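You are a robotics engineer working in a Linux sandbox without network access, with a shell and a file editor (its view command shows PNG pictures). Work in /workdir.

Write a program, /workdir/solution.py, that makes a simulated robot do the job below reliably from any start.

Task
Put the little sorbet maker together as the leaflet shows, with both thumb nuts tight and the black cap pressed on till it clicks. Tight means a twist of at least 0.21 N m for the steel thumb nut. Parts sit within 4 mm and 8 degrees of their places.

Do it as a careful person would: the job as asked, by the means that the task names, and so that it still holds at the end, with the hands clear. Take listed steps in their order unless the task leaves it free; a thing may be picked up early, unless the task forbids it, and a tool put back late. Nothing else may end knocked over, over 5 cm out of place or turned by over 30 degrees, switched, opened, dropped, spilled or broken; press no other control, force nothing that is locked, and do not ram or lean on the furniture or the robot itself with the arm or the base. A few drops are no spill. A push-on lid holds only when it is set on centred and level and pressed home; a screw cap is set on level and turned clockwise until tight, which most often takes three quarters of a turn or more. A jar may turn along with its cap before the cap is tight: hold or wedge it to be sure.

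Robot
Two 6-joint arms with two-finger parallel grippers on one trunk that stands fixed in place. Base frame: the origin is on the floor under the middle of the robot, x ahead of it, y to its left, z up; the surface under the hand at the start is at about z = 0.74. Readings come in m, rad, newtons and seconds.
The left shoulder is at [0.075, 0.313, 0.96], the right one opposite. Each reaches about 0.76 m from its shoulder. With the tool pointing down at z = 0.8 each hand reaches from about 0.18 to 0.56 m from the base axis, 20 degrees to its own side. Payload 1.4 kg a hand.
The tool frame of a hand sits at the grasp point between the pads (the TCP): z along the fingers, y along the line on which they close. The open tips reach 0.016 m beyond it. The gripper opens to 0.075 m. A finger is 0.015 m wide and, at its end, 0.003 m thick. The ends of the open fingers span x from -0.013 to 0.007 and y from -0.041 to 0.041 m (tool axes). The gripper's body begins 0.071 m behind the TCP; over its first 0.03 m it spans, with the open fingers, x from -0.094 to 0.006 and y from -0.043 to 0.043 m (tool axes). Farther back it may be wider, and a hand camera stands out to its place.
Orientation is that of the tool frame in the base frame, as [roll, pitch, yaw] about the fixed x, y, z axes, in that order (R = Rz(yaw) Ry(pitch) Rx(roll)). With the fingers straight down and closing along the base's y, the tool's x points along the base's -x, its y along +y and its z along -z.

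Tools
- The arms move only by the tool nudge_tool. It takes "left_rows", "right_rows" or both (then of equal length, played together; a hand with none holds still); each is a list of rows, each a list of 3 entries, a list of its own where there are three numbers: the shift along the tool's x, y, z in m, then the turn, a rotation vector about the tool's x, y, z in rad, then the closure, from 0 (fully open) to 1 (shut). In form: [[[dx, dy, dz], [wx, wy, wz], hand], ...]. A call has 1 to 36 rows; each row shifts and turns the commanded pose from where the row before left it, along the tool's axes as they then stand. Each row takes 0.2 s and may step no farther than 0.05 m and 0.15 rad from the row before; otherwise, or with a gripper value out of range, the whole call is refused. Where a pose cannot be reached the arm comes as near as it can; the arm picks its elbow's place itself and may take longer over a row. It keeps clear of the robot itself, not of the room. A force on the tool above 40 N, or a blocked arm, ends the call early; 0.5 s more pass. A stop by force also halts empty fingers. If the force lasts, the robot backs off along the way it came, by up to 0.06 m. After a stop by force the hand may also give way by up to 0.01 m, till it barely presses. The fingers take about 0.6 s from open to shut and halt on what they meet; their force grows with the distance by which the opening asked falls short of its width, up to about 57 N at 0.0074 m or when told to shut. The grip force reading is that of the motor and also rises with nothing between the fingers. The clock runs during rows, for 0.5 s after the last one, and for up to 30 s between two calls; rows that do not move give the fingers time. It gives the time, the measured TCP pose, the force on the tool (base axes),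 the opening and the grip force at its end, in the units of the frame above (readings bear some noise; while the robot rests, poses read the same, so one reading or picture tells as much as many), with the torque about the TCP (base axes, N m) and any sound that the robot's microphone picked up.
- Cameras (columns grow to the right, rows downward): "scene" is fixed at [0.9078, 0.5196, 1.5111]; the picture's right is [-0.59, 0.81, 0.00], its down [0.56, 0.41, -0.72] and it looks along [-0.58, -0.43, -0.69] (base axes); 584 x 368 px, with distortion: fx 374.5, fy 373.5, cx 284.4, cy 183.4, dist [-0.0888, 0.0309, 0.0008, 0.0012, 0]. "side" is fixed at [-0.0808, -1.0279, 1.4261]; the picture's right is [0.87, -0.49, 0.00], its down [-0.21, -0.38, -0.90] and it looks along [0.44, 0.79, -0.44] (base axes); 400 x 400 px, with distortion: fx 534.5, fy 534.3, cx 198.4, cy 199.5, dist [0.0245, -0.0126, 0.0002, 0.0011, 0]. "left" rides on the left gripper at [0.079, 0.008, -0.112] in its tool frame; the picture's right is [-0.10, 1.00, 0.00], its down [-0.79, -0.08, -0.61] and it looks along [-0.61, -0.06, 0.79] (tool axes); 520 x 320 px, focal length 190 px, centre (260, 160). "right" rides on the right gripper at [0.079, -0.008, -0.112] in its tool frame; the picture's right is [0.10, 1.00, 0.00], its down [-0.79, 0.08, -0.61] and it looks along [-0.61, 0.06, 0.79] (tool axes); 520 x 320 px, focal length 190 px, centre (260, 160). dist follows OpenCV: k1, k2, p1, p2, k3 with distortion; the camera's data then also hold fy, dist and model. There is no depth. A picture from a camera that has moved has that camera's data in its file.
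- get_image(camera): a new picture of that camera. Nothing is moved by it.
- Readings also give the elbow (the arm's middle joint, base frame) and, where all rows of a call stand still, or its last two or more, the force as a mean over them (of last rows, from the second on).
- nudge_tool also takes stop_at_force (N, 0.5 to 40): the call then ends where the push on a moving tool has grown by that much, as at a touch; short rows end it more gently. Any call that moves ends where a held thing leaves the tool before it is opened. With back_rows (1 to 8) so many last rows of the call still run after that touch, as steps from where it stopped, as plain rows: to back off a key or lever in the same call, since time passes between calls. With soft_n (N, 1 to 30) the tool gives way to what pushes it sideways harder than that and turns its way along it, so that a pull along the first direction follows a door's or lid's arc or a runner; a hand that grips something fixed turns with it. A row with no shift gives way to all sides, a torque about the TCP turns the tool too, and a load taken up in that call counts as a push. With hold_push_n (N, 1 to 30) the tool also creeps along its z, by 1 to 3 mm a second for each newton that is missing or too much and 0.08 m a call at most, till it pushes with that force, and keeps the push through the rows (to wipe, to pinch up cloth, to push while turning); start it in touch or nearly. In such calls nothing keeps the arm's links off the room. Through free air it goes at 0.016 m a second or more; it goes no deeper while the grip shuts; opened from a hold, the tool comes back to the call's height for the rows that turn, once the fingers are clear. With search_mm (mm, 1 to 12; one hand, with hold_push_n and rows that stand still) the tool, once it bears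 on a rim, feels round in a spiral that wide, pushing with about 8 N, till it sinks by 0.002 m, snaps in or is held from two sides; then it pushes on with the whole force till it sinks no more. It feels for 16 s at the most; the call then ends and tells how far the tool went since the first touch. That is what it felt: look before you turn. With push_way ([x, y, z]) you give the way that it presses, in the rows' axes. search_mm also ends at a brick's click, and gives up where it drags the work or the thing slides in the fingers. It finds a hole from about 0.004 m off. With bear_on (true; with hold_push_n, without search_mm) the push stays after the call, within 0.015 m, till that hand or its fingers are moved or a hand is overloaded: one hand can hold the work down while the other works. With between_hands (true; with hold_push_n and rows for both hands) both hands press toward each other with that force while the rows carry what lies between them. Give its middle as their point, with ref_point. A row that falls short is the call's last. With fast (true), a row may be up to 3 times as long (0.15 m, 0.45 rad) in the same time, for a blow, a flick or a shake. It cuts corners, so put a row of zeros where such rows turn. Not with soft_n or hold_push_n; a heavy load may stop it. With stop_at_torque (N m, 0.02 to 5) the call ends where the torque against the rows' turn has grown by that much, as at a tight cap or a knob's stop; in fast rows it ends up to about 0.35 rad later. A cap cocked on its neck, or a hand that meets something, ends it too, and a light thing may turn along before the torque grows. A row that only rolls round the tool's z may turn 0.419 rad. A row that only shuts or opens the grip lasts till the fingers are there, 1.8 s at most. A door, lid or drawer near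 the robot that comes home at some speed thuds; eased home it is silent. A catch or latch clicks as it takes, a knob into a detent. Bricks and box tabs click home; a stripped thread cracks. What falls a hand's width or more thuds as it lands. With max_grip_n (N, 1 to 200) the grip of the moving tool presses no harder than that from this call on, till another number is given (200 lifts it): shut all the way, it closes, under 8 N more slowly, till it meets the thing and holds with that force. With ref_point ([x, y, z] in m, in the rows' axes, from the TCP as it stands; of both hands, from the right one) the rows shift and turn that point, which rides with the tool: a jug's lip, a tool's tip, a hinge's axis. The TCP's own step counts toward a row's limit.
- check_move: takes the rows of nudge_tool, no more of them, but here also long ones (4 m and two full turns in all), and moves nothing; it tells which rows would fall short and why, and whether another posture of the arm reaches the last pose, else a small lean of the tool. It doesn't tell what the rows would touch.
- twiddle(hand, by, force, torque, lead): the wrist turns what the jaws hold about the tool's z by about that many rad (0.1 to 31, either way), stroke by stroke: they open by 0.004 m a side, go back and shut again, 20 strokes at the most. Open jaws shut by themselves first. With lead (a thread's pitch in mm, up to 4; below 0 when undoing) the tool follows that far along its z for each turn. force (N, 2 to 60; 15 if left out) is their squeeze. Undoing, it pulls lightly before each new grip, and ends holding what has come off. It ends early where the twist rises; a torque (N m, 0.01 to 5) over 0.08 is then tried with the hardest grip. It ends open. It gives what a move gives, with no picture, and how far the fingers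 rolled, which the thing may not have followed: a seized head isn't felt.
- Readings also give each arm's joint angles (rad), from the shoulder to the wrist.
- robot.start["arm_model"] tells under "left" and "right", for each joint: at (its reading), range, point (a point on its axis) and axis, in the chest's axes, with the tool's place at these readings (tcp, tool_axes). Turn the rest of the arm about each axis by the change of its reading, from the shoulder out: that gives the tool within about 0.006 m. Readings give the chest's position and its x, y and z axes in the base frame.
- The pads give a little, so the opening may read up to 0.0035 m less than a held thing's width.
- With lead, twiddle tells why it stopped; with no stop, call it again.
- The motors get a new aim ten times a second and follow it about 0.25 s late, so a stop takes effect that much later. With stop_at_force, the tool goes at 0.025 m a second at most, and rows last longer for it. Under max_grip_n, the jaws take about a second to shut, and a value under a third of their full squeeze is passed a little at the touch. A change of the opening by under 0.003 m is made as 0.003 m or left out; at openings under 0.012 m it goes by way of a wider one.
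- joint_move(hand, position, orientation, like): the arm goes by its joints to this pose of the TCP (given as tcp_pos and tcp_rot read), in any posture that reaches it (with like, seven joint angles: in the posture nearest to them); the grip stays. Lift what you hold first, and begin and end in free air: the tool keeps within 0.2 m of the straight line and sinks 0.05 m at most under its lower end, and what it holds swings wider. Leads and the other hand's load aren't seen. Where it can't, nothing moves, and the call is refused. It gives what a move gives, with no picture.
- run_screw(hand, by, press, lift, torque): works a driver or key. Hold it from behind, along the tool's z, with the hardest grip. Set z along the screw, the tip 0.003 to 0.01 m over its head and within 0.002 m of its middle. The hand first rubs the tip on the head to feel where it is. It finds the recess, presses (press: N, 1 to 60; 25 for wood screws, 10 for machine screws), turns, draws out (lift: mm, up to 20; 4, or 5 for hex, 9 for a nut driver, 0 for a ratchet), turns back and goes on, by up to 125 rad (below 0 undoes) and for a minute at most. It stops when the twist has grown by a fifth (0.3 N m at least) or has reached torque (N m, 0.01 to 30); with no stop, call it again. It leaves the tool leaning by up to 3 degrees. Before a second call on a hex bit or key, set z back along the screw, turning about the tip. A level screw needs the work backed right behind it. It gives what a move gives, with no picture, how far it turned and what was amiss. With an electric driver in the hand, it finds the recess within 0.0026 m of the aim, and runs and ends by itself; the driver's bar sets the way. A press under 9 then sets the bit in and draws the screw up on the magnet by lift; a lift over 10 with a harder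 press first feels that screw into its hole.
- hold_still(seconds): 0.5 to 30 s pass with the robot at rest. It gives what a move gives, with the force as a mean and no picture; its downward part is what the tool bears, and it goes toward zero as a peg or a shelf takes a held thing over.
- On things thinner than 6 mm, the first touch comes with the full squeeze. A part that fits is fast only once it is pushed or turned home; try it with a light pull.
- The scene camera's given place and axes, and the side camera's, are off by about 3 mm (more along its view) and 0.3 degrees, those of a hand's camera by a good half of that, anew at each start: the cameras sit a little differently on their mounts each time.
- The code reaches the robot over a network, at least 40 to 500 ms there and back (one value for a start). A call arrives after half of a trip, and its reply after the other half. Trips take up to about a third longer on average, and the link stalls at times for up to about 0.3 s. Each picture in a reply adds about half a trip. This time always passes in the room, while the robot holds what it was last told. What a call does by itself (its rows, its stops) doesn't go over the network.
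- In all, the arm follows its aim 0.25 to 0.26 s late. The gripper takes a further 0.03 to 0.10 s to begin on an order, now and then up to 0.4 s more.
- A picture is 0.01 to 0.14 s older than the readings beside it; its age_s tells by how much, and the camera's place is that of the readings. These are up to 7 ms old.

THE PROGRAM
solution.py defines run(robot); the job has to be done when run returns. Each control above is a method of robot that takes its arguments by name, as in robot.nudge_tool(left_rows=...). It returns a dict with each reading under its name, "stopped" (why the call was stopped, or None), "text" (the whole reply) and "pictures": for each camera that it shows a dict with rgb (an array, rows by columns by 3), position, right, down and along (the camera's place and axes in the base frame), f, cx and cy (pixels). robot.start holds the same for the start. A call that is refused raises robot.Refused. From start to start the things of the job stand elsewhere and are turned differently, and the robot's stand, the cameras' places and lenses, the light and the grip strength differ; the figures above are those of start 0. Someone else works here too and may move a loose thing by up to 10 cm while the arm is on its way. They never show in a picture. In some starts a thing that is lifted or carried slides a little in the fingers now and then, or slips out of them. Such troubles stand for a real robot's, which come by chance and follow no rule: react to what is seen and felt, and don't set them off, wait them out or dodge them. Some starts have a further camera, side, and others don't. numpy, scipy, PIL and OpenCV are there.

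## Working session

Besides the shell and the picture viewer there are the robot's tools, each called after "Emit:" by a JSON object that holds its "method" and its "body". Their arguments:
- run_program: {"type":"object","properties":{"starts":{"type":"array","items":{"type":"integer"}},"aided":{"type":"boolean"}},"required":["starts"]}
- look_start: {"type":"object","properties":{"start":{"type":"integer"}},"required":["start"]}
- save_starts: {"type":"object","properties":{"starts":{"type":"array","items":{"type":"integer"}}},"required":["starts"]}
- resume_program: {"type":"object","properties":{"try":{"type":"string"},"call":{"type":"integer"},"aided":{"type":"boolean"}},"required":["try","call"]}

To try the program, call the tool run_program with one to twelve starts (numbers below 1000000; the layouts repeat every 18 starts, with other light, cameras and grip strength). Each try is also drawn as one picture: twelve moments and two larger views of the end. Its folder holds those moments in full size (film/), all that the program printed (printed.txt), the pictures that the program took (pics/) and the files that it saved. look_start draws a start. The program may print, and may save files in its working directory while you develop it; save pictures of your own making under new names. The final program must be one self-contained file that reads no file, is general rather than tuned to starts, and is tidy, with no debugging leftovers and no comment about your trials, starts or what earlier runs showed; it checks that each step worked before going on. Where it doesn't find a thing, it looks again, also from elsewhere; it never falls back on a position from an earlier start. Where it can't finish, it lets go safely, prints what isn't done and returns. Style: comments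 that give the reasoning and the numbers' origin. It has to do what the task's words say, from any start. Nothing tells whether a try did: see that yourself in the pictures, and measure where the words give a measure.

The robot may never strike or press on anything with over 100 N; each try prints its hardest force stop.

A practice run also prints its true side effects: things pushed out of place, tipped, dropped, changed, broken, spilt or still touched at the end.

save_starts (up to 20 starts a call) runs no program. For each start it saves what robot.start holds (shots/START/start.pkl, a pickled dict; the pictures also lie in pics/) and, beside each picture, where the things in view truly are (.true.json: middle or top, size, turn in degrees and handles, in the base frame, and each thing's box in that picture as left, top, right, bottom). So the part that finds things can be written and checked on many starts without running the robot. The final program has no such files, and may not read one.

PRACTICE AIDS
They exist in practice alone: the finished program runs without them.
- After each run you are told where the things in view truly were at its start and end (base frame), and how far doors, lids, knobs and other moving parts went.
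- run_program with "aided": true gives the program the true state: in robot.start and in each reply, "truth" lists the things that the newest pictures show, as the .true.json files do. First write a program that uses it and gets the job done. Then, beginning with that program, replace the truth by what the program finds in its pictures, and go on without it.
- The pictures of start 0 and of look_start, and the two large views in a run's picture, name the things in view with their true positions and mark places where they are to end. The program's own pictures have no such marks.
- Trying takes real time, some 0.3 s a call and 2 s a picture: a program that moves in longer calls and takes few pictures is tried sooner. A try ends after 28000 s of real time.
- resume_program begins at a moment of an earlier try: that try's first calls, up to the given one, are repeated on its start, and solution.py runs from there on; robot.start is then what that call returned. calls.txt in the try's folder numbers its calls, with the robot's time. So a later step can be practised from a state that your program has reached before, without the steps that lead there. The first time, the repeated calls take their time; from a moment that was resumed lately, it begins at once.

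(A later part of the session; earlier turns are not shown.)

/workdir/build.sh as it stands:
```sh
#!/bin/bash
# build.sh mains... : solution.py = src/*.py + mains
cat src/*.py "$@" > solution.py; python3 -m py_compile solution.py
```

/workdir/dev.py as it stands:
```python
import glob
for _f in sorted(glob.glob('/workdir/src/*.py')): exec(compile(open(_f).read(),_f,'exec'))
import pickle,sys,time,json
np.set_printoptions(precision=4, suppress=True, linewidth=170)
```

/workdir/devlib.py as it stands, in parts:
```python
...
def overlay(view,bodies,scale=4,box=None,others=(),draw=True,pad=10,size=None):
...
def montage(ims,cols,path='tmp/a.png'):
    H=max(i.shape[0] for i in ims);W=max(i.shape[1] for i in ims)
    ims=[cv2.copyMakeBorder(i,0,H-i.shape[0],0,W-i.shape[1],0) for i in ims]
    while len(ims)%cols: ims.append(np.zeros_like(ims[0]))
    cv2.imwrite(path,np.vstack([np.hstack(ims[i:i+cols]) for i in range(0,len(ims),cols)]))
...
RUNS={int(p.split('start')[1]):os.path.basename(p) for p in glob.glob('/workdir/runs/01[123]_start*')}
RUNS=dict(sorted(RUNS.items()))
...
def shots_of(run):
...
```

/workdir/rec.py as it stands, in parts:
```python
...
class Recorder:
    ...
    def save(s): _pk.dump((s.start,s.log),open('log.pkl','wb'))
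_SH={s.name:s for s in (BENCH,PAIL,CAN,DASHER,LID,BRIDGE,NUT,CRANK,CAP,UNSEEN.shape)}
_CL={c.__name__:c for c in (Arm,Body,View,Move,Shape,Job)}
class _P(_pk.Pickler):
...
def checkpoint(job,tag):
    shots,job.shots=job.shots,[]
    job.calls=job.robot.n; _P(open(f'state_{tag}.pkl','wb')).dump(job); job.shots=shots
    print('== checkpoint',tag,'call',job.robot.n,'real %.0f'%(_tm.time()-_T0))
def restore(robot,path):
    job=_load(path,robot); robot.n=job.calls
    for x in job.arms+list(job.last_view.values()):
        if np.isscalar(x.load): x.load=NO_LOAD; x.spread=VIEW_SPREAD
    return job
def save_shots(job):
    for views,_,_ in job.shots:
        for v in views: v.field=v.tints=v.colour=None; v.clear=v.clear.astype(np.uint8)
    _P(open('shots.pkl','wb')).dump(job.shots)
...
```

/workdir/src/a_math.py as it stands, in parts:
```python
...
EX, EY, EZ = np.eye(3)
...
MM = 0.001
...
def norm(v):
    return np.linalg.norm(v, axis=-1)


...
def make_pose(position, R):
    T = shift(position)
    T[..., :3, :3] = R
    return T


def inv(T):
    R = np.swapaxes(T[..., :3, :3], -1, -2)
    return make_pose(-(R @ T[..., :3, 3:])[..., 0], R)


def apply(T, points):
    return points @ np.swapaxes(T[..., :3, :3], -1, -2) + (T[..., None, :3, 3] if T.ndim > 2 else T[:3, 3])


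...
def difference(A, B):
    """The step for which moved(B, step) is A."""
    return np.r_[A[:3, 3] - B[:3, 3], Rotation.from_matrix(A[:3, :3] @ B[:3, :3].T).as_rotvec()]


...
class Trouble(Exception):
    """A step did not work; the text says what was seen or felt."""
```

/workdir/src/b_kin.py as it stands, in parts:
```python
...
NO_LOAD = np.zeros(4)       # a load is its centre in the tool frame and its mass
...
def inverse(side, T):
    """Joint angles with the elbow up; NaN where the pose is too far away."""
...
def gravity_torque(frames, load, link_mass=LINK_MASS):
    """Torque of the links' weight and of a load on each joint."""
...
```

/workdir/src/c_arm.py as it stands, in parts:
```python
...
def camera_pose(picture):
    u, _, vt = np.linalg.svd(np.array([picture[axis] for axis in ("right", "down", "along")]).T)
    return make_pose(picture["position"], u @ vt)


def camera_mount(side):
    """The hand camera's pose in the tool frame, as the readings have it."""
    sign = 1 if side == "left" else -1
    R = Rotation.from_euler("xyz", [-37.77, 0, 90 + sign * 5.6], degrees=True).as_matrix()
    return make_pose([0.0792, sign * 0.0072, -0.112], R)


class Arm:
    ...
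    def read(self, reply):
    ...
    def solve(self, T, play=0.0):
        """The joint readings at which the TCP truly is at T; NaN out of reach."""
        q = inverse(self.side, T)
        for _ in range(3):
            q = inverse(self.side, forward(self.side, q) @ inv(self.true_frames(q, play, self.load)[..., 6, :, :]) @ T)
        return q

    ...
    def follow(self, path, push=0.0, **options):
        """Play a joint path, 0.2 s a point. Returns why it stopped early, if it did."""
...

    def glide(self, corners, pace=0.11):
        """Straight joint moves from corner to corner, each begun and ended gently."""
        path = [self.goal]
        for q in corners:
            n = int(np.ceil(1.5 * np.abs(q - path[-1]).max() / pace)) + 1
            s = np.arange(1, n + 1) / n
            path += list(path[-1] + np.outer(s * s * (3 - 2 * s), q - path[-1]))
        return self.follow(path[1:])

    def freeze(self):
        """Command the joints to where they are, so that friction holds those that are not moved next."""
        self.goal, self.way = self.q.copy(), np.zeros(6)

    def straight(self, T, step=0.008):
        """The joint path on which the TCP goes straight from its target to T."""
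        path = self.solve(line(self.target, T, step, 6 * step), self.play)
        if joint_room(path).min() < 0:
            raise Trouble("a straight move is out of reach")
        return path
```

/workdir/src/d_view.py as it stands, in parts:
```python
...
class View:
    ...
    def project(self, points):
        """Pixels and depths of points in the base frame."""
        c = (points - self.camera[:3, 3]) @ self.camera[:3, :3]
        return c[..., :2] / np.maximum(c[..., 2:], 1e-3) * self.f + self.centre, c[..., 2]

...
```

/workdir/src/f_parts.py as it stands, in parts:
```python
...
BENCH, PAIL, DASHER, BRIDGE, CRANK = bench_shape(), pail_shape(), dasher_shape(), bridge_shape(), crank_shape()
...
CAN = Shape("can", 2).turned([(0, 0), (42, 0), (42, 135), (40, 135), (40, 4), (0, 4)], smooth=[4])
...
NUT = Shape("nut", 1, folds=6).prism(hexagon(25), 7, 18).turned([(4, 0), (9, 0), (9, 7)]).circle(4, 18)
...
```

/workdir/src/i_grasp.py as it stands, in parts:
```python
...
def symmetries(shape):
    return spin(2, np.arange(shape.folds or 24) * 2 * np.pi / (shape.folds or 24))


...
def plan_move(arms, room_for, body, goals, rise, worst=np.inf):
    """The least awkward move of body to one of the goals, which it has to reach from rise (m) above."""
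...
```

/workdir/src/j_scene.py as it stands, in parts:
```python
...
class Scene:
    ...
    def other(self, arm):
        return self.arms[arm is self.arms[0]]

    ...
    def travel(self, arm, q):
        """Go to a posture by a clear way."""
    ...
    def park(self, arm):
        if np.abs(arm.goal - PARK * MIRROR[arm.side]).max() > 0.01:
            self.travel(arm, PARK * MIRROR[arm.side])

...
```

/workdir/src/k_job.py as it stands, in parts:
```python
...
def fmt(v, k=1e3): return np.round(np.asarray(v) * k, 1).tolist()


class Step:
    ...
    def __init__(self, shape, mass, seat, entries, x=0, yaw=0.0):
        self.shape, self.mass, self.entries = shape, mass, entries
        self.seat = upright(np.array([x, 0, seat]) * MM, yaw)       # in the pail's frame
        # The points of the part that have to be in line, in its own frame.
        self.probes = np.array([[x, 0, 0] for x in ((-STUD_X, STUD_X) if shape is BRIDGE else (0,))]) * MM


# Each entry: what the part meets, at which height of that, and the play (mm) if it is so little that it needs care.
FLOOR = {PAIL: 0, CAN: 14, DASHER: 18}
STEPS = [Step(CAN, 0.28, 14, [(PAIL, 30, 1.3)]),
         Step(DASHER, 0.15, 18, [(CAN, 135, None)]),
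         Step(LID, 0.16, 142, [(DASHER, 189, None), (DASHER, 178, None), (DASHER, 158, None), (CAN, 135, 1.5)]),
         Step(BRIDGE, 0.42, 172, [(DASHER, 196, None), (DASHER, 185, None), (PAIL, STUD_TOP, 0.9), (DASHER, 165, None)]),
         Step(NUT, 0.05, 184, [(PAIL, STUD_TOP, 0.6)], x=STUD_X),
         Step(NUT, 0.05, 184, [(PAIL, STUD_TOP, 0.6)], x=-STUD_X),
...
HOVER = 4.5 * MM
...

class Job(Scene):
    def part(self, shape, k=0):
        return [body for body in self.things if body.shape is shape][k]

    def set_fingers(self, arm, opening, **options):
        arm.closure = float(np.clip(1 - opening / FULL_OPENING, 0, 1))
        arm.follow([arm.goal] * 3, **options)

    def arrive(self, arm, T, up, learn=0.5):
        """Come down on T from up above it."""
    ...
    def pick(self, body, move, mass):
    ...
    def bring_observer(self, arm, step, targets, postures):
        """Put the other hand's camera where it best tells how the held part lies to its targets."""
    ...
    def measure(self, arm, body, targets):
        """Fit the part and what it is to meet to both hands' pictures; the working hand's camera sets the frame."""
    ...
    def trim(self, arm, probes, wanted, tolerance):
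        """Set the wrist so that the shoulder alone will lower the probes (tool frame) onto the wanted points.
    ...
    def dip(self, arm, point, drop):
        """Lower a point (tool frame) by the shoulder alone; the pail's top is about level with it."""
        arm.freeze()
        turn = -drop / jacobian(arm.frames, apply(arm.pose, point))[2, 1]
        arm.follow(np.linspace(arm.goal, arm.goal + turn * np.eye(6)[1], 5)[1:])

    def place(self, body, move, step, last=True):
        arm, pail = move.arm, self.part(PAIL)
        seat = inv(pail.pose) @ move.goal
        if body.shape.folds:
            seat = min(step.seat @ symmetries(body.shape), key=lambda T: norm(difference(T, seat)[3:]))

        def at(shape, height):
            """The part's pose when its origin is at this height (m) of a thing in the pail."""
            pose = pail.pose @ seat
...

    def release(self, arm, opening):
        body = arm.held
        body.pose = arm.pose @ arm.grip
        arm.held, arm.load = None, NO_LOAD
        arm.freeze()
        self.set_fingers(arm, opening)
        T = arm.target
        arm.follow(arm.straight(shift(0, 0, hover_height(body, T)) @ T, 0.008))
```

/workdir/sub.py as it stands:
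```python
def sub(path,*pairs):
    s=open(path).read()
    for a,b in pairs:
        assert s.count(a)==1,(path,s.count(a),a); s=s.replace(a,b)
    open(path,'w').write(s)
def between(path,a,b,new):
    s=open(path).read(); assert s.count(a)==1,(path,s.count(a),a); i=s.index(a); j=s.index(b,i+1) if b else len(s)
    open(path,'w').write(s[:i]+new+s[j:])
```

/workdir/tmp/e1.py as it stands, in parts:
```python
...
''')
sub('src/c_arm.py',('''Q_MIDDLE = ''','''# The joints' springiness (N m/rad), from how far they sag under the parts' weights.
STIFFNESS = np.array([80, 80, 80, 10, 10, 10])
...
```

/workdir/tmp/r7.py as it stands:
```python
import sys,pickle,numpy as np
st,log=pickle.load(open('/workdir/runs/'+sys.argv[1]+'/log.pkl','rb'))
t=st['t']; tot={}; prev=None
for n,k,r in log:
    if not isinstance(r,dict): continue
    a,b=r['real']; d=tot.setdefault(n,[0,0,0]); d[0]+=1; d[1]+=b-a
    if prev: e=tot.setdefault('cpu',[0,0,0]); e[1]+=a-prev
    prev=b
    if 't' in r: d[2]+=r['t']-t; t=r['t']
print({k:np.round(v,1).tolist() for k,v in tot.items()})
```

```bash
cd /workdir; python3 - <<'E'
import sys; sys.path.insert(0,'/workdir')
from sub import *
between('src/c_arm.py','    def glide(','    def freeze','''    def glide(self, corners, pace=0.13):
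        """Straight joint moves from corner to corner, each begun and ended gently."""
        path = [self.goal]
        for q in corners:
            n = int(np.ceil(np.abs(q - path[-1]).max() / pace)) + 3
            speeds = np.minimum(np.minimum(np.arange(n) + 0.7, np.arange(n)[::-1] + 0.3) / 2.5, 1)
            path += list(path[-1] + np.outer(np.cumsum(speeds) / speeds.sum(), q - path[-1]))
        return self.follow(path[1:])

''')
between('src/k_job.py','    def place(','    def release','''    def bring(self, body, move, step):
        """Carry the held part over its place and measure it there."""
        arm, pail = move.arm, self.part(PAIL)
        seat = inv(pail.pose) @ move.goal
        if body.shape.folds:
            seat = min(step.seat @ symmetries(body.shape), key=lambda T: norm(difference(T, seat)[3:]))
        fitting = Fitting(self, arm, step, seat)
        self.travel(arm, arm.solve(fitting.hand(PAIL, seat[2, 3] + step.rise)))
        heights = [(shape, height + HOVER) for shape, height, play in step.entries if play]
        heights += [(PAIL, seat[2, 3] + step.rise), (PAIL, seat[2, 3])]
        tight = list(dict.fromkeys(self.part(shape) for shape, _, play in step.entries if play))
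        self.bring_observer(arm, step, tight or fitting.targets, [arm.solve(fitting.hand(*h)) for h in heights])
        self.measure(arm, body, fitting.targets)
        return fitting

    def enter(self, fitting, shape, height, play, tries=12):
        """Lower the held part past one entry."""
        arm, step = fitting.arm, fitting.step
        above, hand = functools.partial(fitting.above, shape, height), functools.partial(fitting.hand, shape)
        if above() > 0.025:
            arm.follow(arm.straight(hand(height + HOVER + 0.012)))
        if not play:
            if step.entries[0][:2] == (shape, height):
                self.arrive(arm, hand(height + HOVER), 0.015 * EZ)
            arm.follow(arm.straight(hand(height - 0.005), 0.004))
            print('  through', shape.name, fmt(height), fmt(above()))
            if above() < -2.5 * MM:
                return True
        for attempt in range(tries):
            if attempt % 2 == 0:
                self.arrive(arm, hand(height + HOVER), 0.012 * EZ, 0.3)
                self.measure(arm, arm.held, fitting.targets)
            else:
                self.dip(arm, arm.grip[:3, 3], above() - HOVER)
            aside = (play or MM) * 0.55 * np.sqrt(attempt) * np.array([np.cos(2.4 * attempt), np.sin(2.4 * attempt), 0])
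            wanted = apply(fitting.at(shape, height), step.probes)
            self.trim(arm, apply(arm.grip, step.probes), wanted + aside, 0.4 * (play or MM))
            self.dip(arm, arm.grip[:3, 3], above() + 0.007)
            print('  peck', shape.name, fmt(height), fmt(aside), fmt(apply(arm.pose @ arm.grip, step.probes) - wanted), fmt(arm.force, 1), arm.reply.get('sound'))
            if above() < -2.5 * MM:
                return True
        return False

    def place(self, body, move, step):
        arm, pail = move.arm, self.part(PAIL)
        fitting = self.bring(body, move, step)
        for entry in step.entries:
            if not self.enter(fitting, *entry):
                raise Trouble(f"the {body.shape.name} does not go in")
        seat = fitting.seat
        arm.follow(arm.straight(fitting.hand(PAIL, seat[2, 3] - 0.003), 0.004))
        print('  seat', fmt(difference(arm.pose @ arm.grip, fitting.at(PAIL, seat[2, 3]))), fmt(arm.force, 1))
        self.release(arm, move.opening)
        self.measure(arm, body, fitting.targets)
        print('  released at', fmt(difference(body.pose, pail.pose @ seat)))
        self.assembled.append(body)
        self.park(self.other(arm))

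''')
sub('src/k_job.py',('''        self.shape, self.mass, self.entries = shape, mass, entries
''','''        self.shape, self.mass = shape, mass
        self.entries = [(target, height * MM, play * MM) for target, height, play in entries]
        self.rise = (max(FLOOR[entries[0][0]] + entries[0][1], 145) + 20 - seat) * MM
'''),('''# Each entry: what the part meets, at which height of that, and the play (mm) if it is so little that it needs care.
FLOOR = {PAIL: 0, CAN: 14, DASHER: 18}
''','''FLOOR = {PAIL: 0, CAN: 14, DASHER: 18}
# Each entry: what the part meets, at which height of that, and the play (mm) if it is so little that it needs care.
'''),
('''class Job(Scene):''','''class Fitting:
    """A held part on its way to a seat (a pose in the pail's frame)."""

    def __init__(self, job, arm, step, seat):
        self.job, self.arm, self.step, self.seat = job, arm, step, seat
        self.targets = list(dict.fromkeys(job.part(shape) for shape, _, _ in step.entries))

    def at(self, shape, height):
        """The part's pose when its origin is at this height of the pail or of a thing in it."""
        pose = self.job.part(PAIL).pose @ self.seat
        pose[:3, 3] = apply(self.job.part(shape).pose, np.r_[self.seat[:2, 3], height])
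        return pose

    def hand(self, shape, height):
        return self.at(shape, height) @ inv(self.arm.grip)

    def above(self, shape, height):
        """How far the part's highest probe is above that."""
        probes = self.step.probes
        return (apply(self.arm.pose @ self.arm.grip, probes) - apply(self.at(shape, height), probes))[:, 2].max()


class Job(Scene):'''))
s=open('src/k_job.py').read().replace(', None)',', 0)'); open('src/k_job.py','w').write(s)
sub('rec.py',('(Arm,Body,View,Move,Shape,Job)','(Arm,Body,View,Move,Shape,Job,Fitting,Step)'))
E
grep -n ", 0)" src/k_job.py | cut -c1-140
cat > t6.py <<'E'
def run(robot):
    robot=Recorder(robot); J=restore(robot,'/workdir/runs/014_start9/state_dasher.pkl'); J.shots=[]
    J.assembled=[J.part(s) for s in (PAIL,CAN,DASHER)]
    try:
        for step in STEPS[2:4]:
            S=step.shape; b=J.part(S)
            for a in J.arms: J.park(a)
            m=plan_move(J.arms,J.room,b,J.part(PAIL).pose@step.seat@symmetries(S),step.rise); print(S.name,m.arm.side,m.cost)
            J.pick(b,m,step.mass); J.place(b,m,step); checkpoint(J,S.name)
        step=STEPS[4]; b=J.part(NUT,1); J.park(J.arms[1])
        m=plan_move(J.arms[:1],J.room,b,J.part(PAIL).pose@step.seat@symmetries(NUT),step.rise); print('nut',m.arm.side,m.cost,fmt(m.hand))
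        J.pick(b,m,step.mass); J.fitting=J.bring(b,m,step); J.move=m; checkpoint(J,'nutover')
        print(J.enter(J.fitting,*step.entries[0],tries=1)); J.measure(m.arm,b,J.fitting.targets); checkpoint(J,'nuton')
    except Exception: print(_tb.format_exc())
    finally: robot.save(); save_shots(J)
E
./build.sh rec.py t6.py
```

```text
23:         Step(DASHER, 0.15, 18, [(CAN, 135, 0)]),
24:         Step(LID, 0.16, 142, [(DASHER, 189, 0), (DASHER, 178, 0), (DASHER, 158, 0), (CAN, 135, 1.5)]),
25:         Step(BRIDGE, 0.42, 172, [(DASHER, 196, 0), (DASHER, 185, 0), (PAIL, STUD_TOP, 0.9), (DASHER, 165, 0)]),
79:        extra = way * np.maximum(0.016 - np.abs(travel), 0)
123:        self.set_fingers(arm, 0)
238:            arm.follow([goal - run_up * share for share in (1, 1, 0.7, 0.4, 0.15, 0)])
```

Emit:
{"method": "resume_program", "body": {"try": "014_start9", "call": 128, "aided": true}}

```text
start 9: the program ran to its end; ended at 477 s after 96 calls; force stops 0; side effects: wchurn nut2 is still touched; picture: runs/016_start9/film.png
truly, at the start (base frame, m): little sorbet pail middle [0.322, -0.036, 0.838], turned 160.0 degrees; little cream can middle [0.446, -0.223, 0.807], turned -105.0 degrees; little dasher middle [0.339, -0.375, 0.838], turned -116.0 degrees; can lid middle [0.308, -0.221, 0.753], turned -98.0 degrees; iron bridge middle [0.465, 0.227, 0.766], turned -90.0 degrees; little crank middle [0.383, 0.176, 0.777], turned -27.0 degrees; steel thumb nut middle [0.387, 0.384, 0.749], turned 82.0 degrees; steel thumb nut middle [0.272, 0.243, 0.749], turned -100.0 degrees; shaft cap middle [0.499, 0.027, 0.75], turned -119.0 degrees; brass column middle [0.318, 0.445, 0.79], turned -90.0 degrees; sorbet maker leaflet middle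 [0.629, 0.167, 0.873], turned -90.0 degrees; roof knob middle [0.318, 0.49, 0.763], turned -90.0 degrees; feeder flower middle [0.318, 0.53, 0.763], turned -90.0 degrees; feeder roof middle [0.438, 0.483, 0.757], turned -90.0 degrees
truly, at the end (base frame, m): little sorbet pail middle [0.322, -0.036, 0.838], turned 160.0 degrees; little cream can middle [0.322, -0.036, 0.821], turned -36.0 degrees; little dasher middle [0.322, -0.036, 0.856], turned -21.0 degrees; can lid middle [0.323, -0.036, 0.895], turned 47.0 degrees; iron bridge middle [0.32, -0.037, 0.917], turned -21.0 degrees; little crank middle [0.383, 0.176, 0.777], turned -27.0 degrees; steel thumb nut middle [0.387, 0.384, 0.749], turned 82.0 degrees; steel thumb nut middle [0.241, 0.0, 0.943], turned -139.0 degrees; shaft cap middle [0.499, 0.027, 0.75], turned -119.0 degrees; sorbet maker leaflet middle [0.629, 0.167, 0.873], turned -90.0 degrees
, -1.0, 0.6] side [-0.8, -0.1, -2.3, 0.4, 1.7, -2.3] pail [321.8, -35.5, 738.4] 4.4
  released at [-1.3, -0.4, -0.8, 5.2, -4.7, -0.5]
== checkpoint bridge call 196 real 303
nut left 1.925111420804931 [[371.6, -866.0, 334.6, -1.4], [-643.6, -500.0, -579.5, 2.4], [669.1, 0.0, -743.1, 19.9], [0.0, 0.0, 0.0, 1000.0]]
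  sighted nut [4.2, 3.1, 0.5, 0.2, 0.0, 12.9] 0.45 80
   arrive [-1.1, 1.2, -0.4, 0.1, 5.0, 2.4] [7.6, 1.5, -1.0, 8.1, 3.1, 6.4] [-3.0, 2.2, -1.1, -5.6, -0.4, -7.4]
   arrive [-1.2, -1.4, 1.0, -2.6, 6.3, -1.7] [-4.5, -5.5, 2.1, 7.7, 0.1, -3.9] [-6.8, 1.5, -0.6, -9.6, -2.0, -10.6]
   arrive [-1.2, -0.8, 0.3, 3.8, 3.2, 1.3] [-3.2, -7.9, 7.4, -2.8, 4.2, -6.6] [-4.5, 4.2, -1.7, -13.5, -2.0, -8.7]
  at pick [9.1, 2.9, 4.2, -9.0, -32.0, 2.5]
  closed [14.2, -0.8, 13.3, -60.0, -68.1, 11.7] 0.0103 55.7
  lifted [0.8, -2.2, 2.8, -23.2, -5.0, 3.0] 0.0103 [-0.2, 1.1, -2.5]
  grip [6.8, -4.0, 0.4, -0.0, -0.0, -0.0] 0.0 1
  observer options 60 [ 0.67 -0.06  0.35  1.23  0.19  1.3 ] [-66.8, -62.8, 169.7] 1.9
  grip [-0.8, -7.5, 1.2, -0.9, 2.0, -0.1] 0.16 10
  measured nut [0.9, 0.5, 0.6, -4.3, 5.9, 0.8] 0.25 62 [93.1, 5.7, 221.5, 4.1, -19.1, 2101.1]
  measured pail [2.5, 0.9, -0.4, -0.1, -1.8, -0.2] 0.7 377 [0.0, 0.0, 0.0, 0.0, 0.0, 0.0]
    change [-3.3, -2.5, -2.3] side [-3.2, -2.4, -2.7, -0.5, 0.4, 0.7] pail [321.0, -37.0, 735.7] 2.6
== checkpoint nutover call 211 real 390
   arrive [2.6, -2.7, 2.0, -21.1, -5.5, 7.1] [1.8, -1.2, -1.5, -16.4, -15.2, -3.2] [-2.3, 6.2, -3.4, -9.1, -1.2, -3.5]
  grip [-1.0, -0.4, 0.2, 0.8, 3.1, -0.8] 0.34 10
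  measured nut [0.5, -0.7, -0.5, 0.1, 0.6, 0.3] 0.34 58 [92.5, 6.5, 200.3, 22.2, -12.5, 2101.7]
  measured pail [-0.5, -1.8, 0.7, 1.3, 1.4, -2.0] 0.52 398 [0.0, 0.0, 0.0, 0.0, 0.0, 0.0]
    change [-1.3, 5.7, 1.5] side [-2.6, 4.6, -1.1, -1.9, 0.4, 0.8] pail [319.2, -33.0, 737.8] 4.3
    trim [[2.8, -7.8]] [3.3]
    trim [[3.9, -7.7]] [3.9]
    trim [[4.6, -7.0]] [4.2]
    trim [[5.1, -6.6]] [4.1]
    trim [[5.1, -6.0]] [4.0]
    trim [[4.9, -6.2]] [3.9]
    trim [[5.4, -5.6]] [3.6]
  peck pail 197.0 [0.0, 0.0, 0.0] [[6.4, -6.3, 1.9]] [0.2, 1.1, 3.9] None
False
  grip [-2.3, 4.3, -0.4, 0.1, 1.0, 1.3] 0.23 11
  measured nut [0.0, -0.3, -0.4, 0.3, -4.2, 9.2] 0.34 63 [90.6, 2.0, 197.7, -33.9, 8.6, 2131.9]
  measured pail [-1.0, -0.2, -0.7, 3.1, 1.3, -3.5] 0.49 395 [0.0, 0.0, 0.0, 0.0, 0.0, 0.0]
    change [-2.3, 3.4, 0.2] side [-5.3, 5.9, -1.3, 0.4, -0.7, -0.9] pail [316.0, -29.9, 737.3] 7.1
== checkpoint nuton call 224 real 474
```

```bash
cd /workdir; sed -n '/checkpoint lid/,/checkpoint bridge/p' runs/016_start9/printed.txt | cut -c1-200; python3 tmp/r7.py 016_start9
cat > tmp/r2.py <<'E'
import sys; sys.path.insert(0,'/workdir')
from devlib import *
S=shots_of(sys.argv[1]); ims=[]
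if len(sys.argv)==2:
    for k,(V,B,O) in enumerate(S): print(k,B[0].shape.name,len(V),'%.2f'%B[0].score,end=' | ')
for k in map(int,sys.argv[2:]):
    V,B,O=S[k]
    for v in V:
        c=apply(B[0].pose,B[0].shape.middle); r=max(.03,norm(B[0].shape.high-B[0].shape.low)*.55); u,d=v.project(c); r=r/d*v.f
        lo=np.clip(u-r,0,[500,300]).astype(int); hi=np.clip(u+r,20,[520,320]).astype(int)
        for d in (False,True): ims.append(overlay(v,B,box=[*lo,*hi],others=O,size=400,draw=d))
if ims: montage(ims,4)
E
python3 tmp/r2.py 016_start9
```

```text
== checkpoint lid call 157 real 129
bridge left 1.0965219793022127
  sighted bridge [1.1, -0.8, 0.1, 2.1, -0.5, -1.8] 0.85 199
   arrive [-1.0, -0.3, -1.3, 4.4, 3.0, 0.8] [-2.3, -0.1, 4.7, -4.5, 4.4, -4.3] [-1.9, 5.0, -4.1, 2.9, 0.4, -6.2]
   arrive [-1.1, -1.4, 0.9, -2.5, 5.3, -2.3] [-2.4, -0.5, -2.4, 8.1, -2.5, -0.1] [-0.7, 5.0, -6.5, 5.1, -1.8, -4.0]
   arrive [-0.3, -0.2, 1.1, 0.4, 3.9, 0.1] [-0.6, -0.7, -4.2, 8.0, 0.5, -0.9] [0.5, 5.3, -5.3, 1.1, -0.6, -4.0]
  at pick [-0.4, -0.3, -0.3, 0.4, 0.5, 1.0]
  closed [0.7, -0.6, -0.3, 0.4, -4.7, -1.2] 0.0299 56.1
  lifted [-0.7, -1.3, -3.0, -2.5, 4.5, -0.9] 0.0299 [0.5, 1.0, -6.0]
  grip [-0.3, 0.3, 1.2, -3.3, -5.9, -4.8] 0.73 111
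  observer options 60 [ 0.24 -0.03  0.31  1.22  0.29  0.98] [-90.3, -111.1, 174.8] 1.5
  grip [0.3, 0.4, 0.3, -6.4, 3.5, 2.6] 0.73 111
  measured bridge [0.1, 0.3, 0.0, 6.2, -2.7, 4.7] 0.79 228 [-4.1, -1.1, 241.0, 5.1, 6.9, 5.3]
  measured pail [-0.2, 1.9, -0.1, 1.2, 3.8, -1.7] 0.64 523 [0.0, 0.0, 0.0, 0.0, 0.0, 0.0]
  measured dasher [-0.0, 0.6, 0.2, -3.2, -0.9, 0.4] 0.62 60 [0.0, 1.0, 18.0, 5.4, -3.6, -18.8]
    change [-5.2, -0.3, -3.8] side [-4.8, -1.1, -3.0, -0.0, -0.4, 0.6] pail [317.0, -34.5, 736.1] 4.3
   arrive [1.0, 0.1, 0.2, -3.0, -2.3, 0.0] [2.3, -1.5, 2.8, -6.1, -1.0, 2.2] [1.6, 7.9, -0.7, -5.3, 0.2, -4.1]
  through dasher 196.0 -5.2
  through dasher 185.0 -3.3
   arrive [0.8, -0.5, -0.2, -9.4, -0.3, 1.0] [3.0, -2.3, 6.2, -11.8, -4.9, -1.3] [0.4, 8.6, -2.1, -2.2, 0.7, -5.2]
  grip [-0.1, -0.2, -0.1, -3.9, 2.1, -4.0] 0.68 108
  measured bridge [-0.1, 0.0, 0.1, 2.1, -0.4, 0.6] 0.75 199 [1.7, 1.0, 201.8, 10.2, 5.6, -3.4]
  measured pail [0.4, 0.6, -0.8, 1.0, 3.4, 1.2] 0.65 523 [0.0, 0.0, 0.0, 0.0, 0.0, 0.0]
  measured dasher [-0.0, 0.1, -0.3, -0.3, 0.1, 0.0] 0.44 7 [0.2, 1.6, 18.6, 5.4, -0.1, -20.0]
    change [0.6, -0.4, 0.1] side [-4.6, 0.0, -2.9, 1.3, -0.8, -2.3] pail [318.0, -34.3, 735.3] 7.9
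    trim [[-2.1, -0.4], [-1.9, 0.2]] [5.4, 4.2]
    trim [[0.5, 0.4], [0.0, -0.8]] [6.3, 3.7]
    trim [[0.7, 0.6], [0.4, -0.2]] [6.4, 3.6]
    trim [[0.2, -0.0], [0.1, -0.4]] [6.1, 3.7]
    trim [[0.6, 0.1], [0.4, -0.5]] [6.5, 3.7]
    trim [[1.4, -0.5], [1.2, -1.0]] [7.6, 3.6]
    trim [[0.9, 0.1], [0.7, -0.2]] [7.0, 3.8]
  peck pail 197.0 [0.0, 0.0, 0.0] [[1.8, -0.2, -10.5], [1.6, -0.9, -9.1]] [-1.7, 2.1, -3.3] None
  through dasher 165.0 -3.3
  seat [1.6, -0.8, 0.2, -1.0, -12.8, -1.7] [-0.6, -0.3, 1.0]
  measured bridge [0.5, -0.5, 2.2, 4.4, 5.0, 3.9] 0.8 226 [1.0, 0.8, 171.2, -6.5, 2.6, -0.5]
  measured pail [1.2, -0.2, 2.4, -1.7, -3.2, 2.7] 0.71 600 [0.0, 0.0, 0.0, 0.0, 0.0, 0.0]
  measured dasher [0.6, 0.5, 0.9, -1.2, 2.2, -0.1] 0.71 51 [1.0, 1.2, 17.0, 6.8, -5.3, -22.8]
    change [2.6, -1.0, 0.6] side [-0.8, -0.1, -2.3, 0.4, 1.7, -2.3] pail [321.8, -35.5, 738.4] 4.4
  released at [-1.3, -0.4, -0.8, 5.2, -4.7, -0.5]
== checkpoint bridge call 196 real 303
{'nudge_tool': [69.0, 428.1, 178.5], 'cpu': [0.0, 11.5, 0.0], 'get_image': [27.0, 28.4, 0.0]}
0 lid 2 0.83 | 1 lid 1 0.73 | 2 lid 1 0.75 | 3 lid 2 0.67 | 4 lid 1 0.73 | 5 lid 2 0.74 | 6 lid 2 0.74 | 7 bridge 2 0.85 | 8 bridge 1 0.73 | 9 bridge 1 0.73 | 10 bridge 2 0.79 | 11 bridge 1 0.68 | 12 bridge 2 0.75 | 13 bridge 2 0.80 | 14 nut 2 0.45 | 15 nut 1 0.00 | 16 nut 1 0.16 | 17 nut 2 0.25 | 18 nut 1 0.34 | 19 nut 2 0.34 | 20 nut 1 0.23 | 21 nut 2 0.34 | 
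```

```bash
cd /workdir; python3 tmp/r2.py 016_start9 14 15 17; python3 - <<'E'
import sys; sys.path.insert(0,'/workdir')
from devlib import *
S=shots_of('016_start9')
for v in S[14][0]: print(v.q, v.tool[:3,3])
print(S[14][1][0].position)
E
```

```text
[ 0.464  -0.0298  1.0371  0.7304 -0.7274 -1.3621] [0.2677 0.2448 0.8846]
[ 0.4765  0.3951  1.1524  0.1981 -0.7264 -1.3579] [0.2678 0.2461 0.7952]
[0.2757 0.2465 0.7406]
```

View /workdir/tmp/a.png

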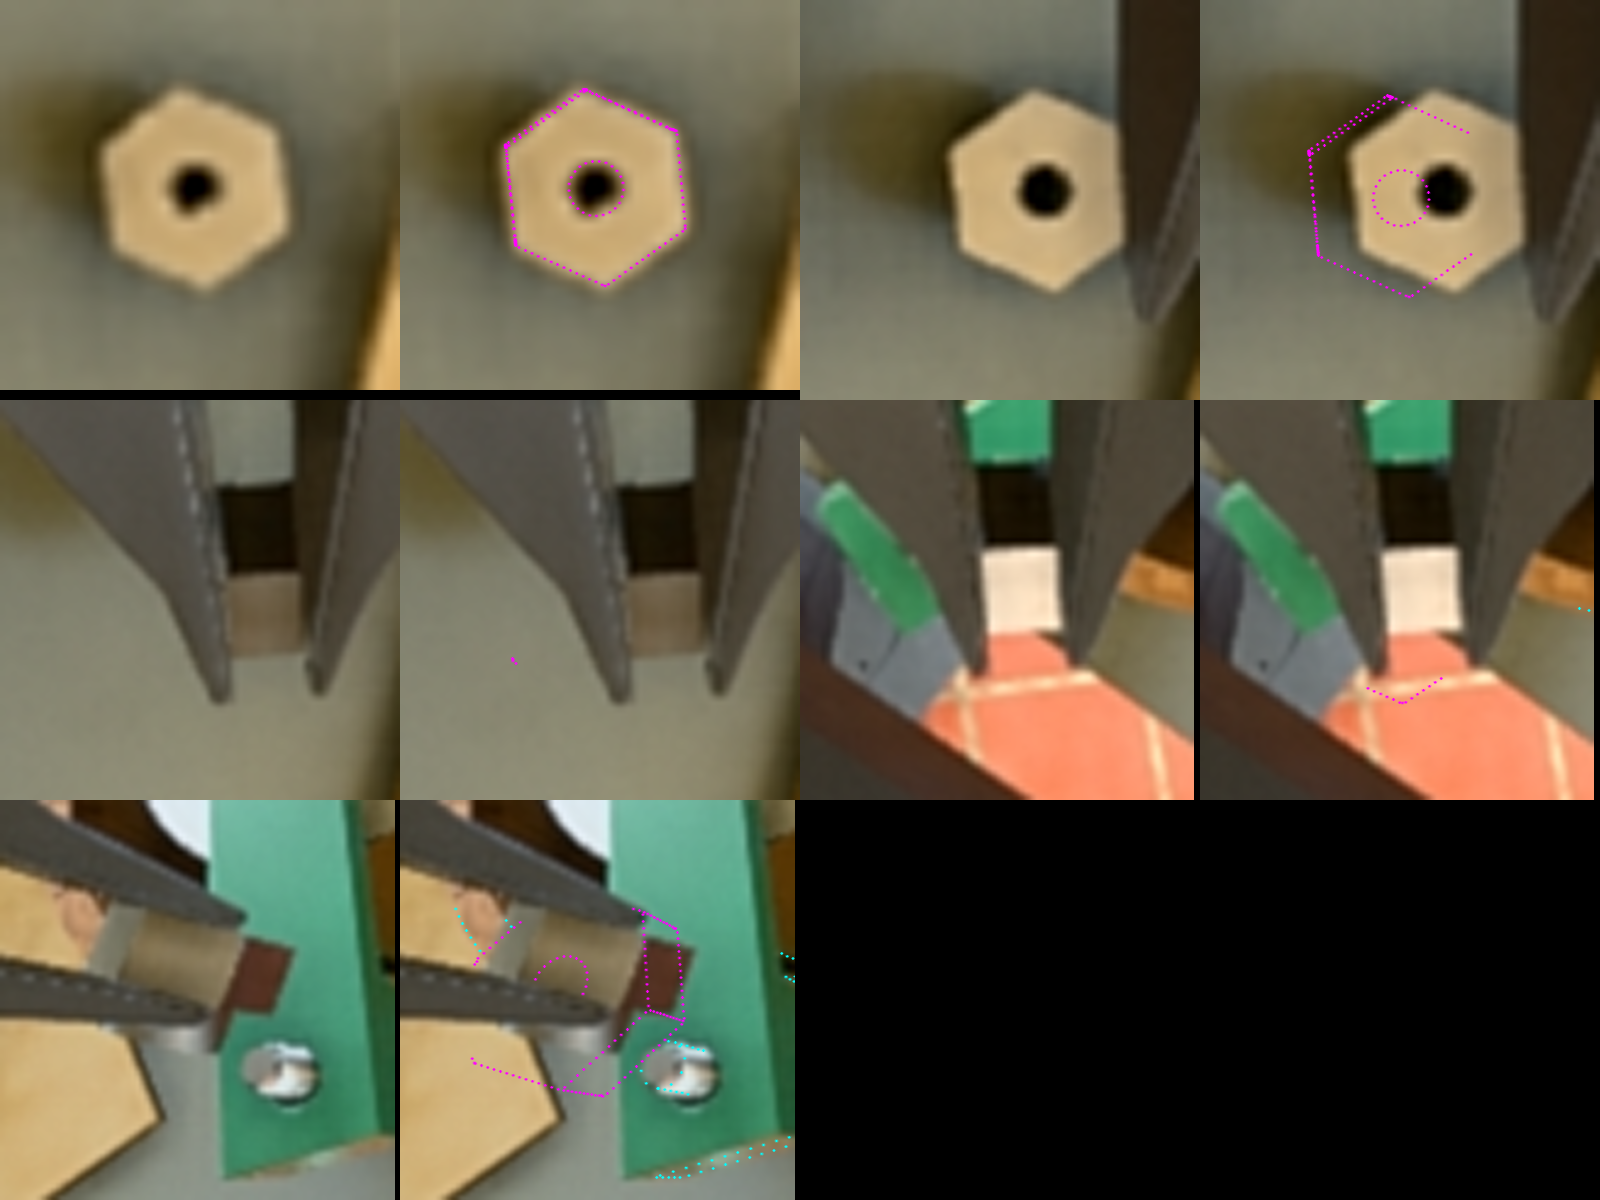

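```bash
cd /workdir; cat > tmp/r8.py <<'E'
import sys; sys.path.insert(0,'/workdir')
from devlib import *
st,log=pickle.load(open('runs/016_start9/log.pkl','rb'))
last={}
for i,(n,k,r) in enumerate(log,129):
    if n=='nudge_tool':
        for s in('left','right'):
            if s+'_rows' in k:
                last[s]=inverse(s,make_pose(r[s+'_tcp_pos'],Rotation.from_euler('xyz',r[s+'_tcp_rot']).as_matrix()))
                if 196<i<208: print(i,s,len(k[s+'_rows']),last[s],r[s+'_ft_force'],r['stopped'],r.get('sound'))
    if n=='get_image':
        s=k['camera'];p=r['pictures'][s]; q=inverse(s,camera_pose(p)@inv(camera_mount(s)))
        print(i,'pic',s,((q-last[s])*1e3).round(1),p.get('age_s'),[ (t['centre'],t['tilt']) for t in r['truth'] if t['name']=='steel thumb nut'] if 196<i<208 else '')
S=shots_of('016_start9')
for v in S[14][0]: print(gravity_torque(v.frames,NO_LOAD), v.play)
E
python3 tmp/r8.py
```

```text
131 pic right [-0.2  4.9 -7.1  2.9  1.5  0.6] 0.084 
133 pic right [ 1.6  2.6 -4.5  2.7  0.4  0.6] 0.081 
139 pic right [ 0.2  2.2 -6.6  4.3 -0.5  0.3] 0.078 
142 pic right [  2.7  11.1 -16.7   6.8  -2.2   2.2] 0.083 
143 pic left [ 0.3  2.4 -0.7  0.   0.4  1.2] 0.071 
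149 pic right [  0.5   6.2 -10.9   4.4  -0.8   0.6] 0.061 
150 pic left [-0.5  3.3 -1.7 -0.7  0.1  1.4] 0.073 
155 pic right [  0.6   7.1 -12.7   4.7  -0.3   0.5] 0.09 
156 pic left [-1.3  4.8 -4.3 -0.1  0.4  1.3] 0.072 
161 pic left [-2.1 -0.6  1.8 -2.4  0.9 -0.7] 0.061 
163 pic left [-1.   0.   2.  -3.4  1.1 -2. ] 0.072 
170 pic left [-0.2  1.4 -0.  -0.7  0.9  0.3] 0.066 
173 pic left [-0.9 -2.1  7.4 -5.3 -0.3 -0.1] 0.078 
174 pic right [ 0.3  4.2 -3.6  1.7  1.4 -0.5] 0.092 
180 pic left [-1.7 -2.3  3.1  0.6  1.2 -1.6] 0.066 
181 pic right [ 0.9  4.8 -2.9  1.8  1.6 -0.5] 0.09 
194 pic left [ 0.3 -2.3  2.9  1.1 -0.7  0.2] 0.068 
195 pic right [ 2.4  5.7 -1.4  2.6  2.   0.2] 0.072 
197 left 30 [ 0.4601 -0.0279  1.0312  0.733  -0.7276 -1.3658] [0.2, -1.0, 2.3] None None
198 pic left [ 4.  -1.9  5.9 -2.6  0.2  3.7] 0.072 [([0.387, 0.384, 0.749], 0), ([0.272, 0.243, 0.749], 0)]
199 left 8 [ 0.4723  0.3903  1.1464  0.2068 -0.7265 -1.3615] [0.3, 0.3, 4.2] None None
200 pic left [ 4.2  4.8  6.  -8.7  0.   3.6] 0.068 [([0.387, 0.384, 0.749], 0), ([0.272, 0.243, 0.749], 0)]
201 left 7 [ 0.4826  0.4822  1.1375  0.1146 -0.7238 -1.369 ] [0.3, -1.0, 2.2] None None
202 left 9 [ 0.4705  0.4752  1.1406  0.1142 -0.7268 -1.3793] [1.7, -1.1, 2.0] None None
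203 left 9 [ 0.4718  0.4728  1.1459  0.1037 -0.7227 -1.382 ] [1.5, -1.3, 2.6] None None
204 left 4 [ 0.479   0.5905  1.1099  0.0057 -0.7492 -1.3698] [-0.9, -1.6, 7.4] None None
205 left 3 [ 0.4787  0.5892  1.11   -0.0047 -0.8122 -1.3735] [0.1, -0.6, 6.4] None None
206 left 7 [ 0.4734  0.3941  1.136   0.1977 -0.7505 -1.3778] [-0.2, 1.1, -2.5] None None
207 pic left [ 2.4  2.2  6.1 -7.8  0.2  2.3] 0.074 [([0.387, 0.384, 0.749], 0), ([0.262, 0.243, 0.776], 89)]
210 pic left [ 0.3 -3.2  6.6 -3.   0.9  1. ] 0.082 
211 pic right [-0.8  1.3 -1.5  0.1  0.1 -1.2] 0.063 
213 pic left [-0.6 -2.   4.8 -2.5  1.2  0.4] 0.081 
214 pic right [-0.5  1.5 -1.1  0.3  0.2 -1.1] 0.081 
223 pic left [ 0.6 -1.8  5.6 -2.1  0.2  1.7] 0.062 
224 pic right [4.7 2.4 1.  0.4 0.1 2.5] 0.076 
[ 0.0348  3.1998  3.5317 -0.2053  0.3634 -0.0004] [ 1.  1.  1.  1. -1. -1.]
[ 0.0483  4.4957  1.2787 -0.2009  0.3636 -0.0003] [ 1.      1.      1.     -1.     -0.1096  1.    ]
```

```bash
cd /workdir; cat > tmp/r9.py <<'E'
import sys; sys.path.insert(0,'/workdir')
from devlib import *
for s,run in list(RUNS.items())[:10]+[(9,'014_start9')]:
    st,log=pickle.load(open(f'runs/{run}/log.pkl','rb')); last={}; D={'left':[],'right':[]}
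    for n,k,r in log:
        if n=='nudge_tool':
            for h in D: last[h]=make_pose(r[h+'_tcp_pos'],Rotation.from_euler('xyz',r[h+'_tcp_rot']).as_matrix())
        if n=='get_image':
            h=k['camera']; D[h].append(difference(inv(last[h])@camera_pose(r['pictures'][h]),camera_mount(h)))
    print(s,*[(np.mean(D[h],0)*1e3).round(1) for h in D], (np.std(D['left'],0)*1e3).round(1))
E
python3 tmp/r9.py
```

```text
0 [-0.5  0.5  0.4  0.1 -0.3 -0.4] [ 0.1 -0.  -0.7  0.5  0.6 -0.1] [0.4 0.4 0.3 1.3 1.4 0.6]
1 [ 0.   0.   0.3  0.2  0.1 -1.2] [-0.8 -0.5 -0.2  1.3  0.4 -1.3] [0.6 0.9 0.5 1.7 1.4 1. ]
2 [-0.2  0.6  0.6  1.5  0.4 -1.7] [ 0.2 -0.6 -0.8  0.2  0.8 -0.7] [0.7 0.8 0.6 2.5 1.4 1.6]
3 [-0.2  0.3  0.  -0.5 -0.2 -0.1] [-0.5 -0.3 -0.3  0.5  0.3 -0.6] [0.5 0.4 0.4 0.8 1.  0.7]
4 [-0.6  0.6  0.4 -0.2  0.5  0.3] [ 0.2 -0.3 -0.8  0.1  0.5  0.3] [0.4 0.4 0.1 0.6 1.  0.8]
5 [-0.2  0.7  0.3 -0.1  0.1 -1.2] [ 0.  -0.9 -0.6  0.5  0.3 -0.8] [0.4 0.6 0.3 1.1 0.9 1.2]
6 [-0.5  0.4  0.3  0.2  0.5  0.4] [-0.1 -0.1 -0.8  0.2  0.3  0.6] [0.3 0.3 0.3 0.7 0.4 0.5]
7 [-0.4  0.7  0.4 -0.3  0.6  0.1] [ 0.4 -0.5 -0.8  0.8  0.1  0.7] [0.4 0.4 0.1 0.6 1.  0.5]
8 [-0.3  0.6  0.3 -0.1  0.5 -0.4] [ 0.3 -0.8 -0.8  0.1  0.2  0.2] [0.6 0.6 0.3 1.2 2.5 1.4]
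9 [-0.1  0.2  0.2  0.2  0.6  0.3] [-0.7 -0.6  0.1 -0.1  0.1  0. ] [0.8 0.6 0.5 1.1 0.9 0.8]
9 [ 0.2  0.6  0.1 -0.4  0.6 -0.2] [-0.8 -0.2 -0.  -0.1  0.5  0.2] [0.6 0.6 0.4 0.7 0.8 0.7]
```

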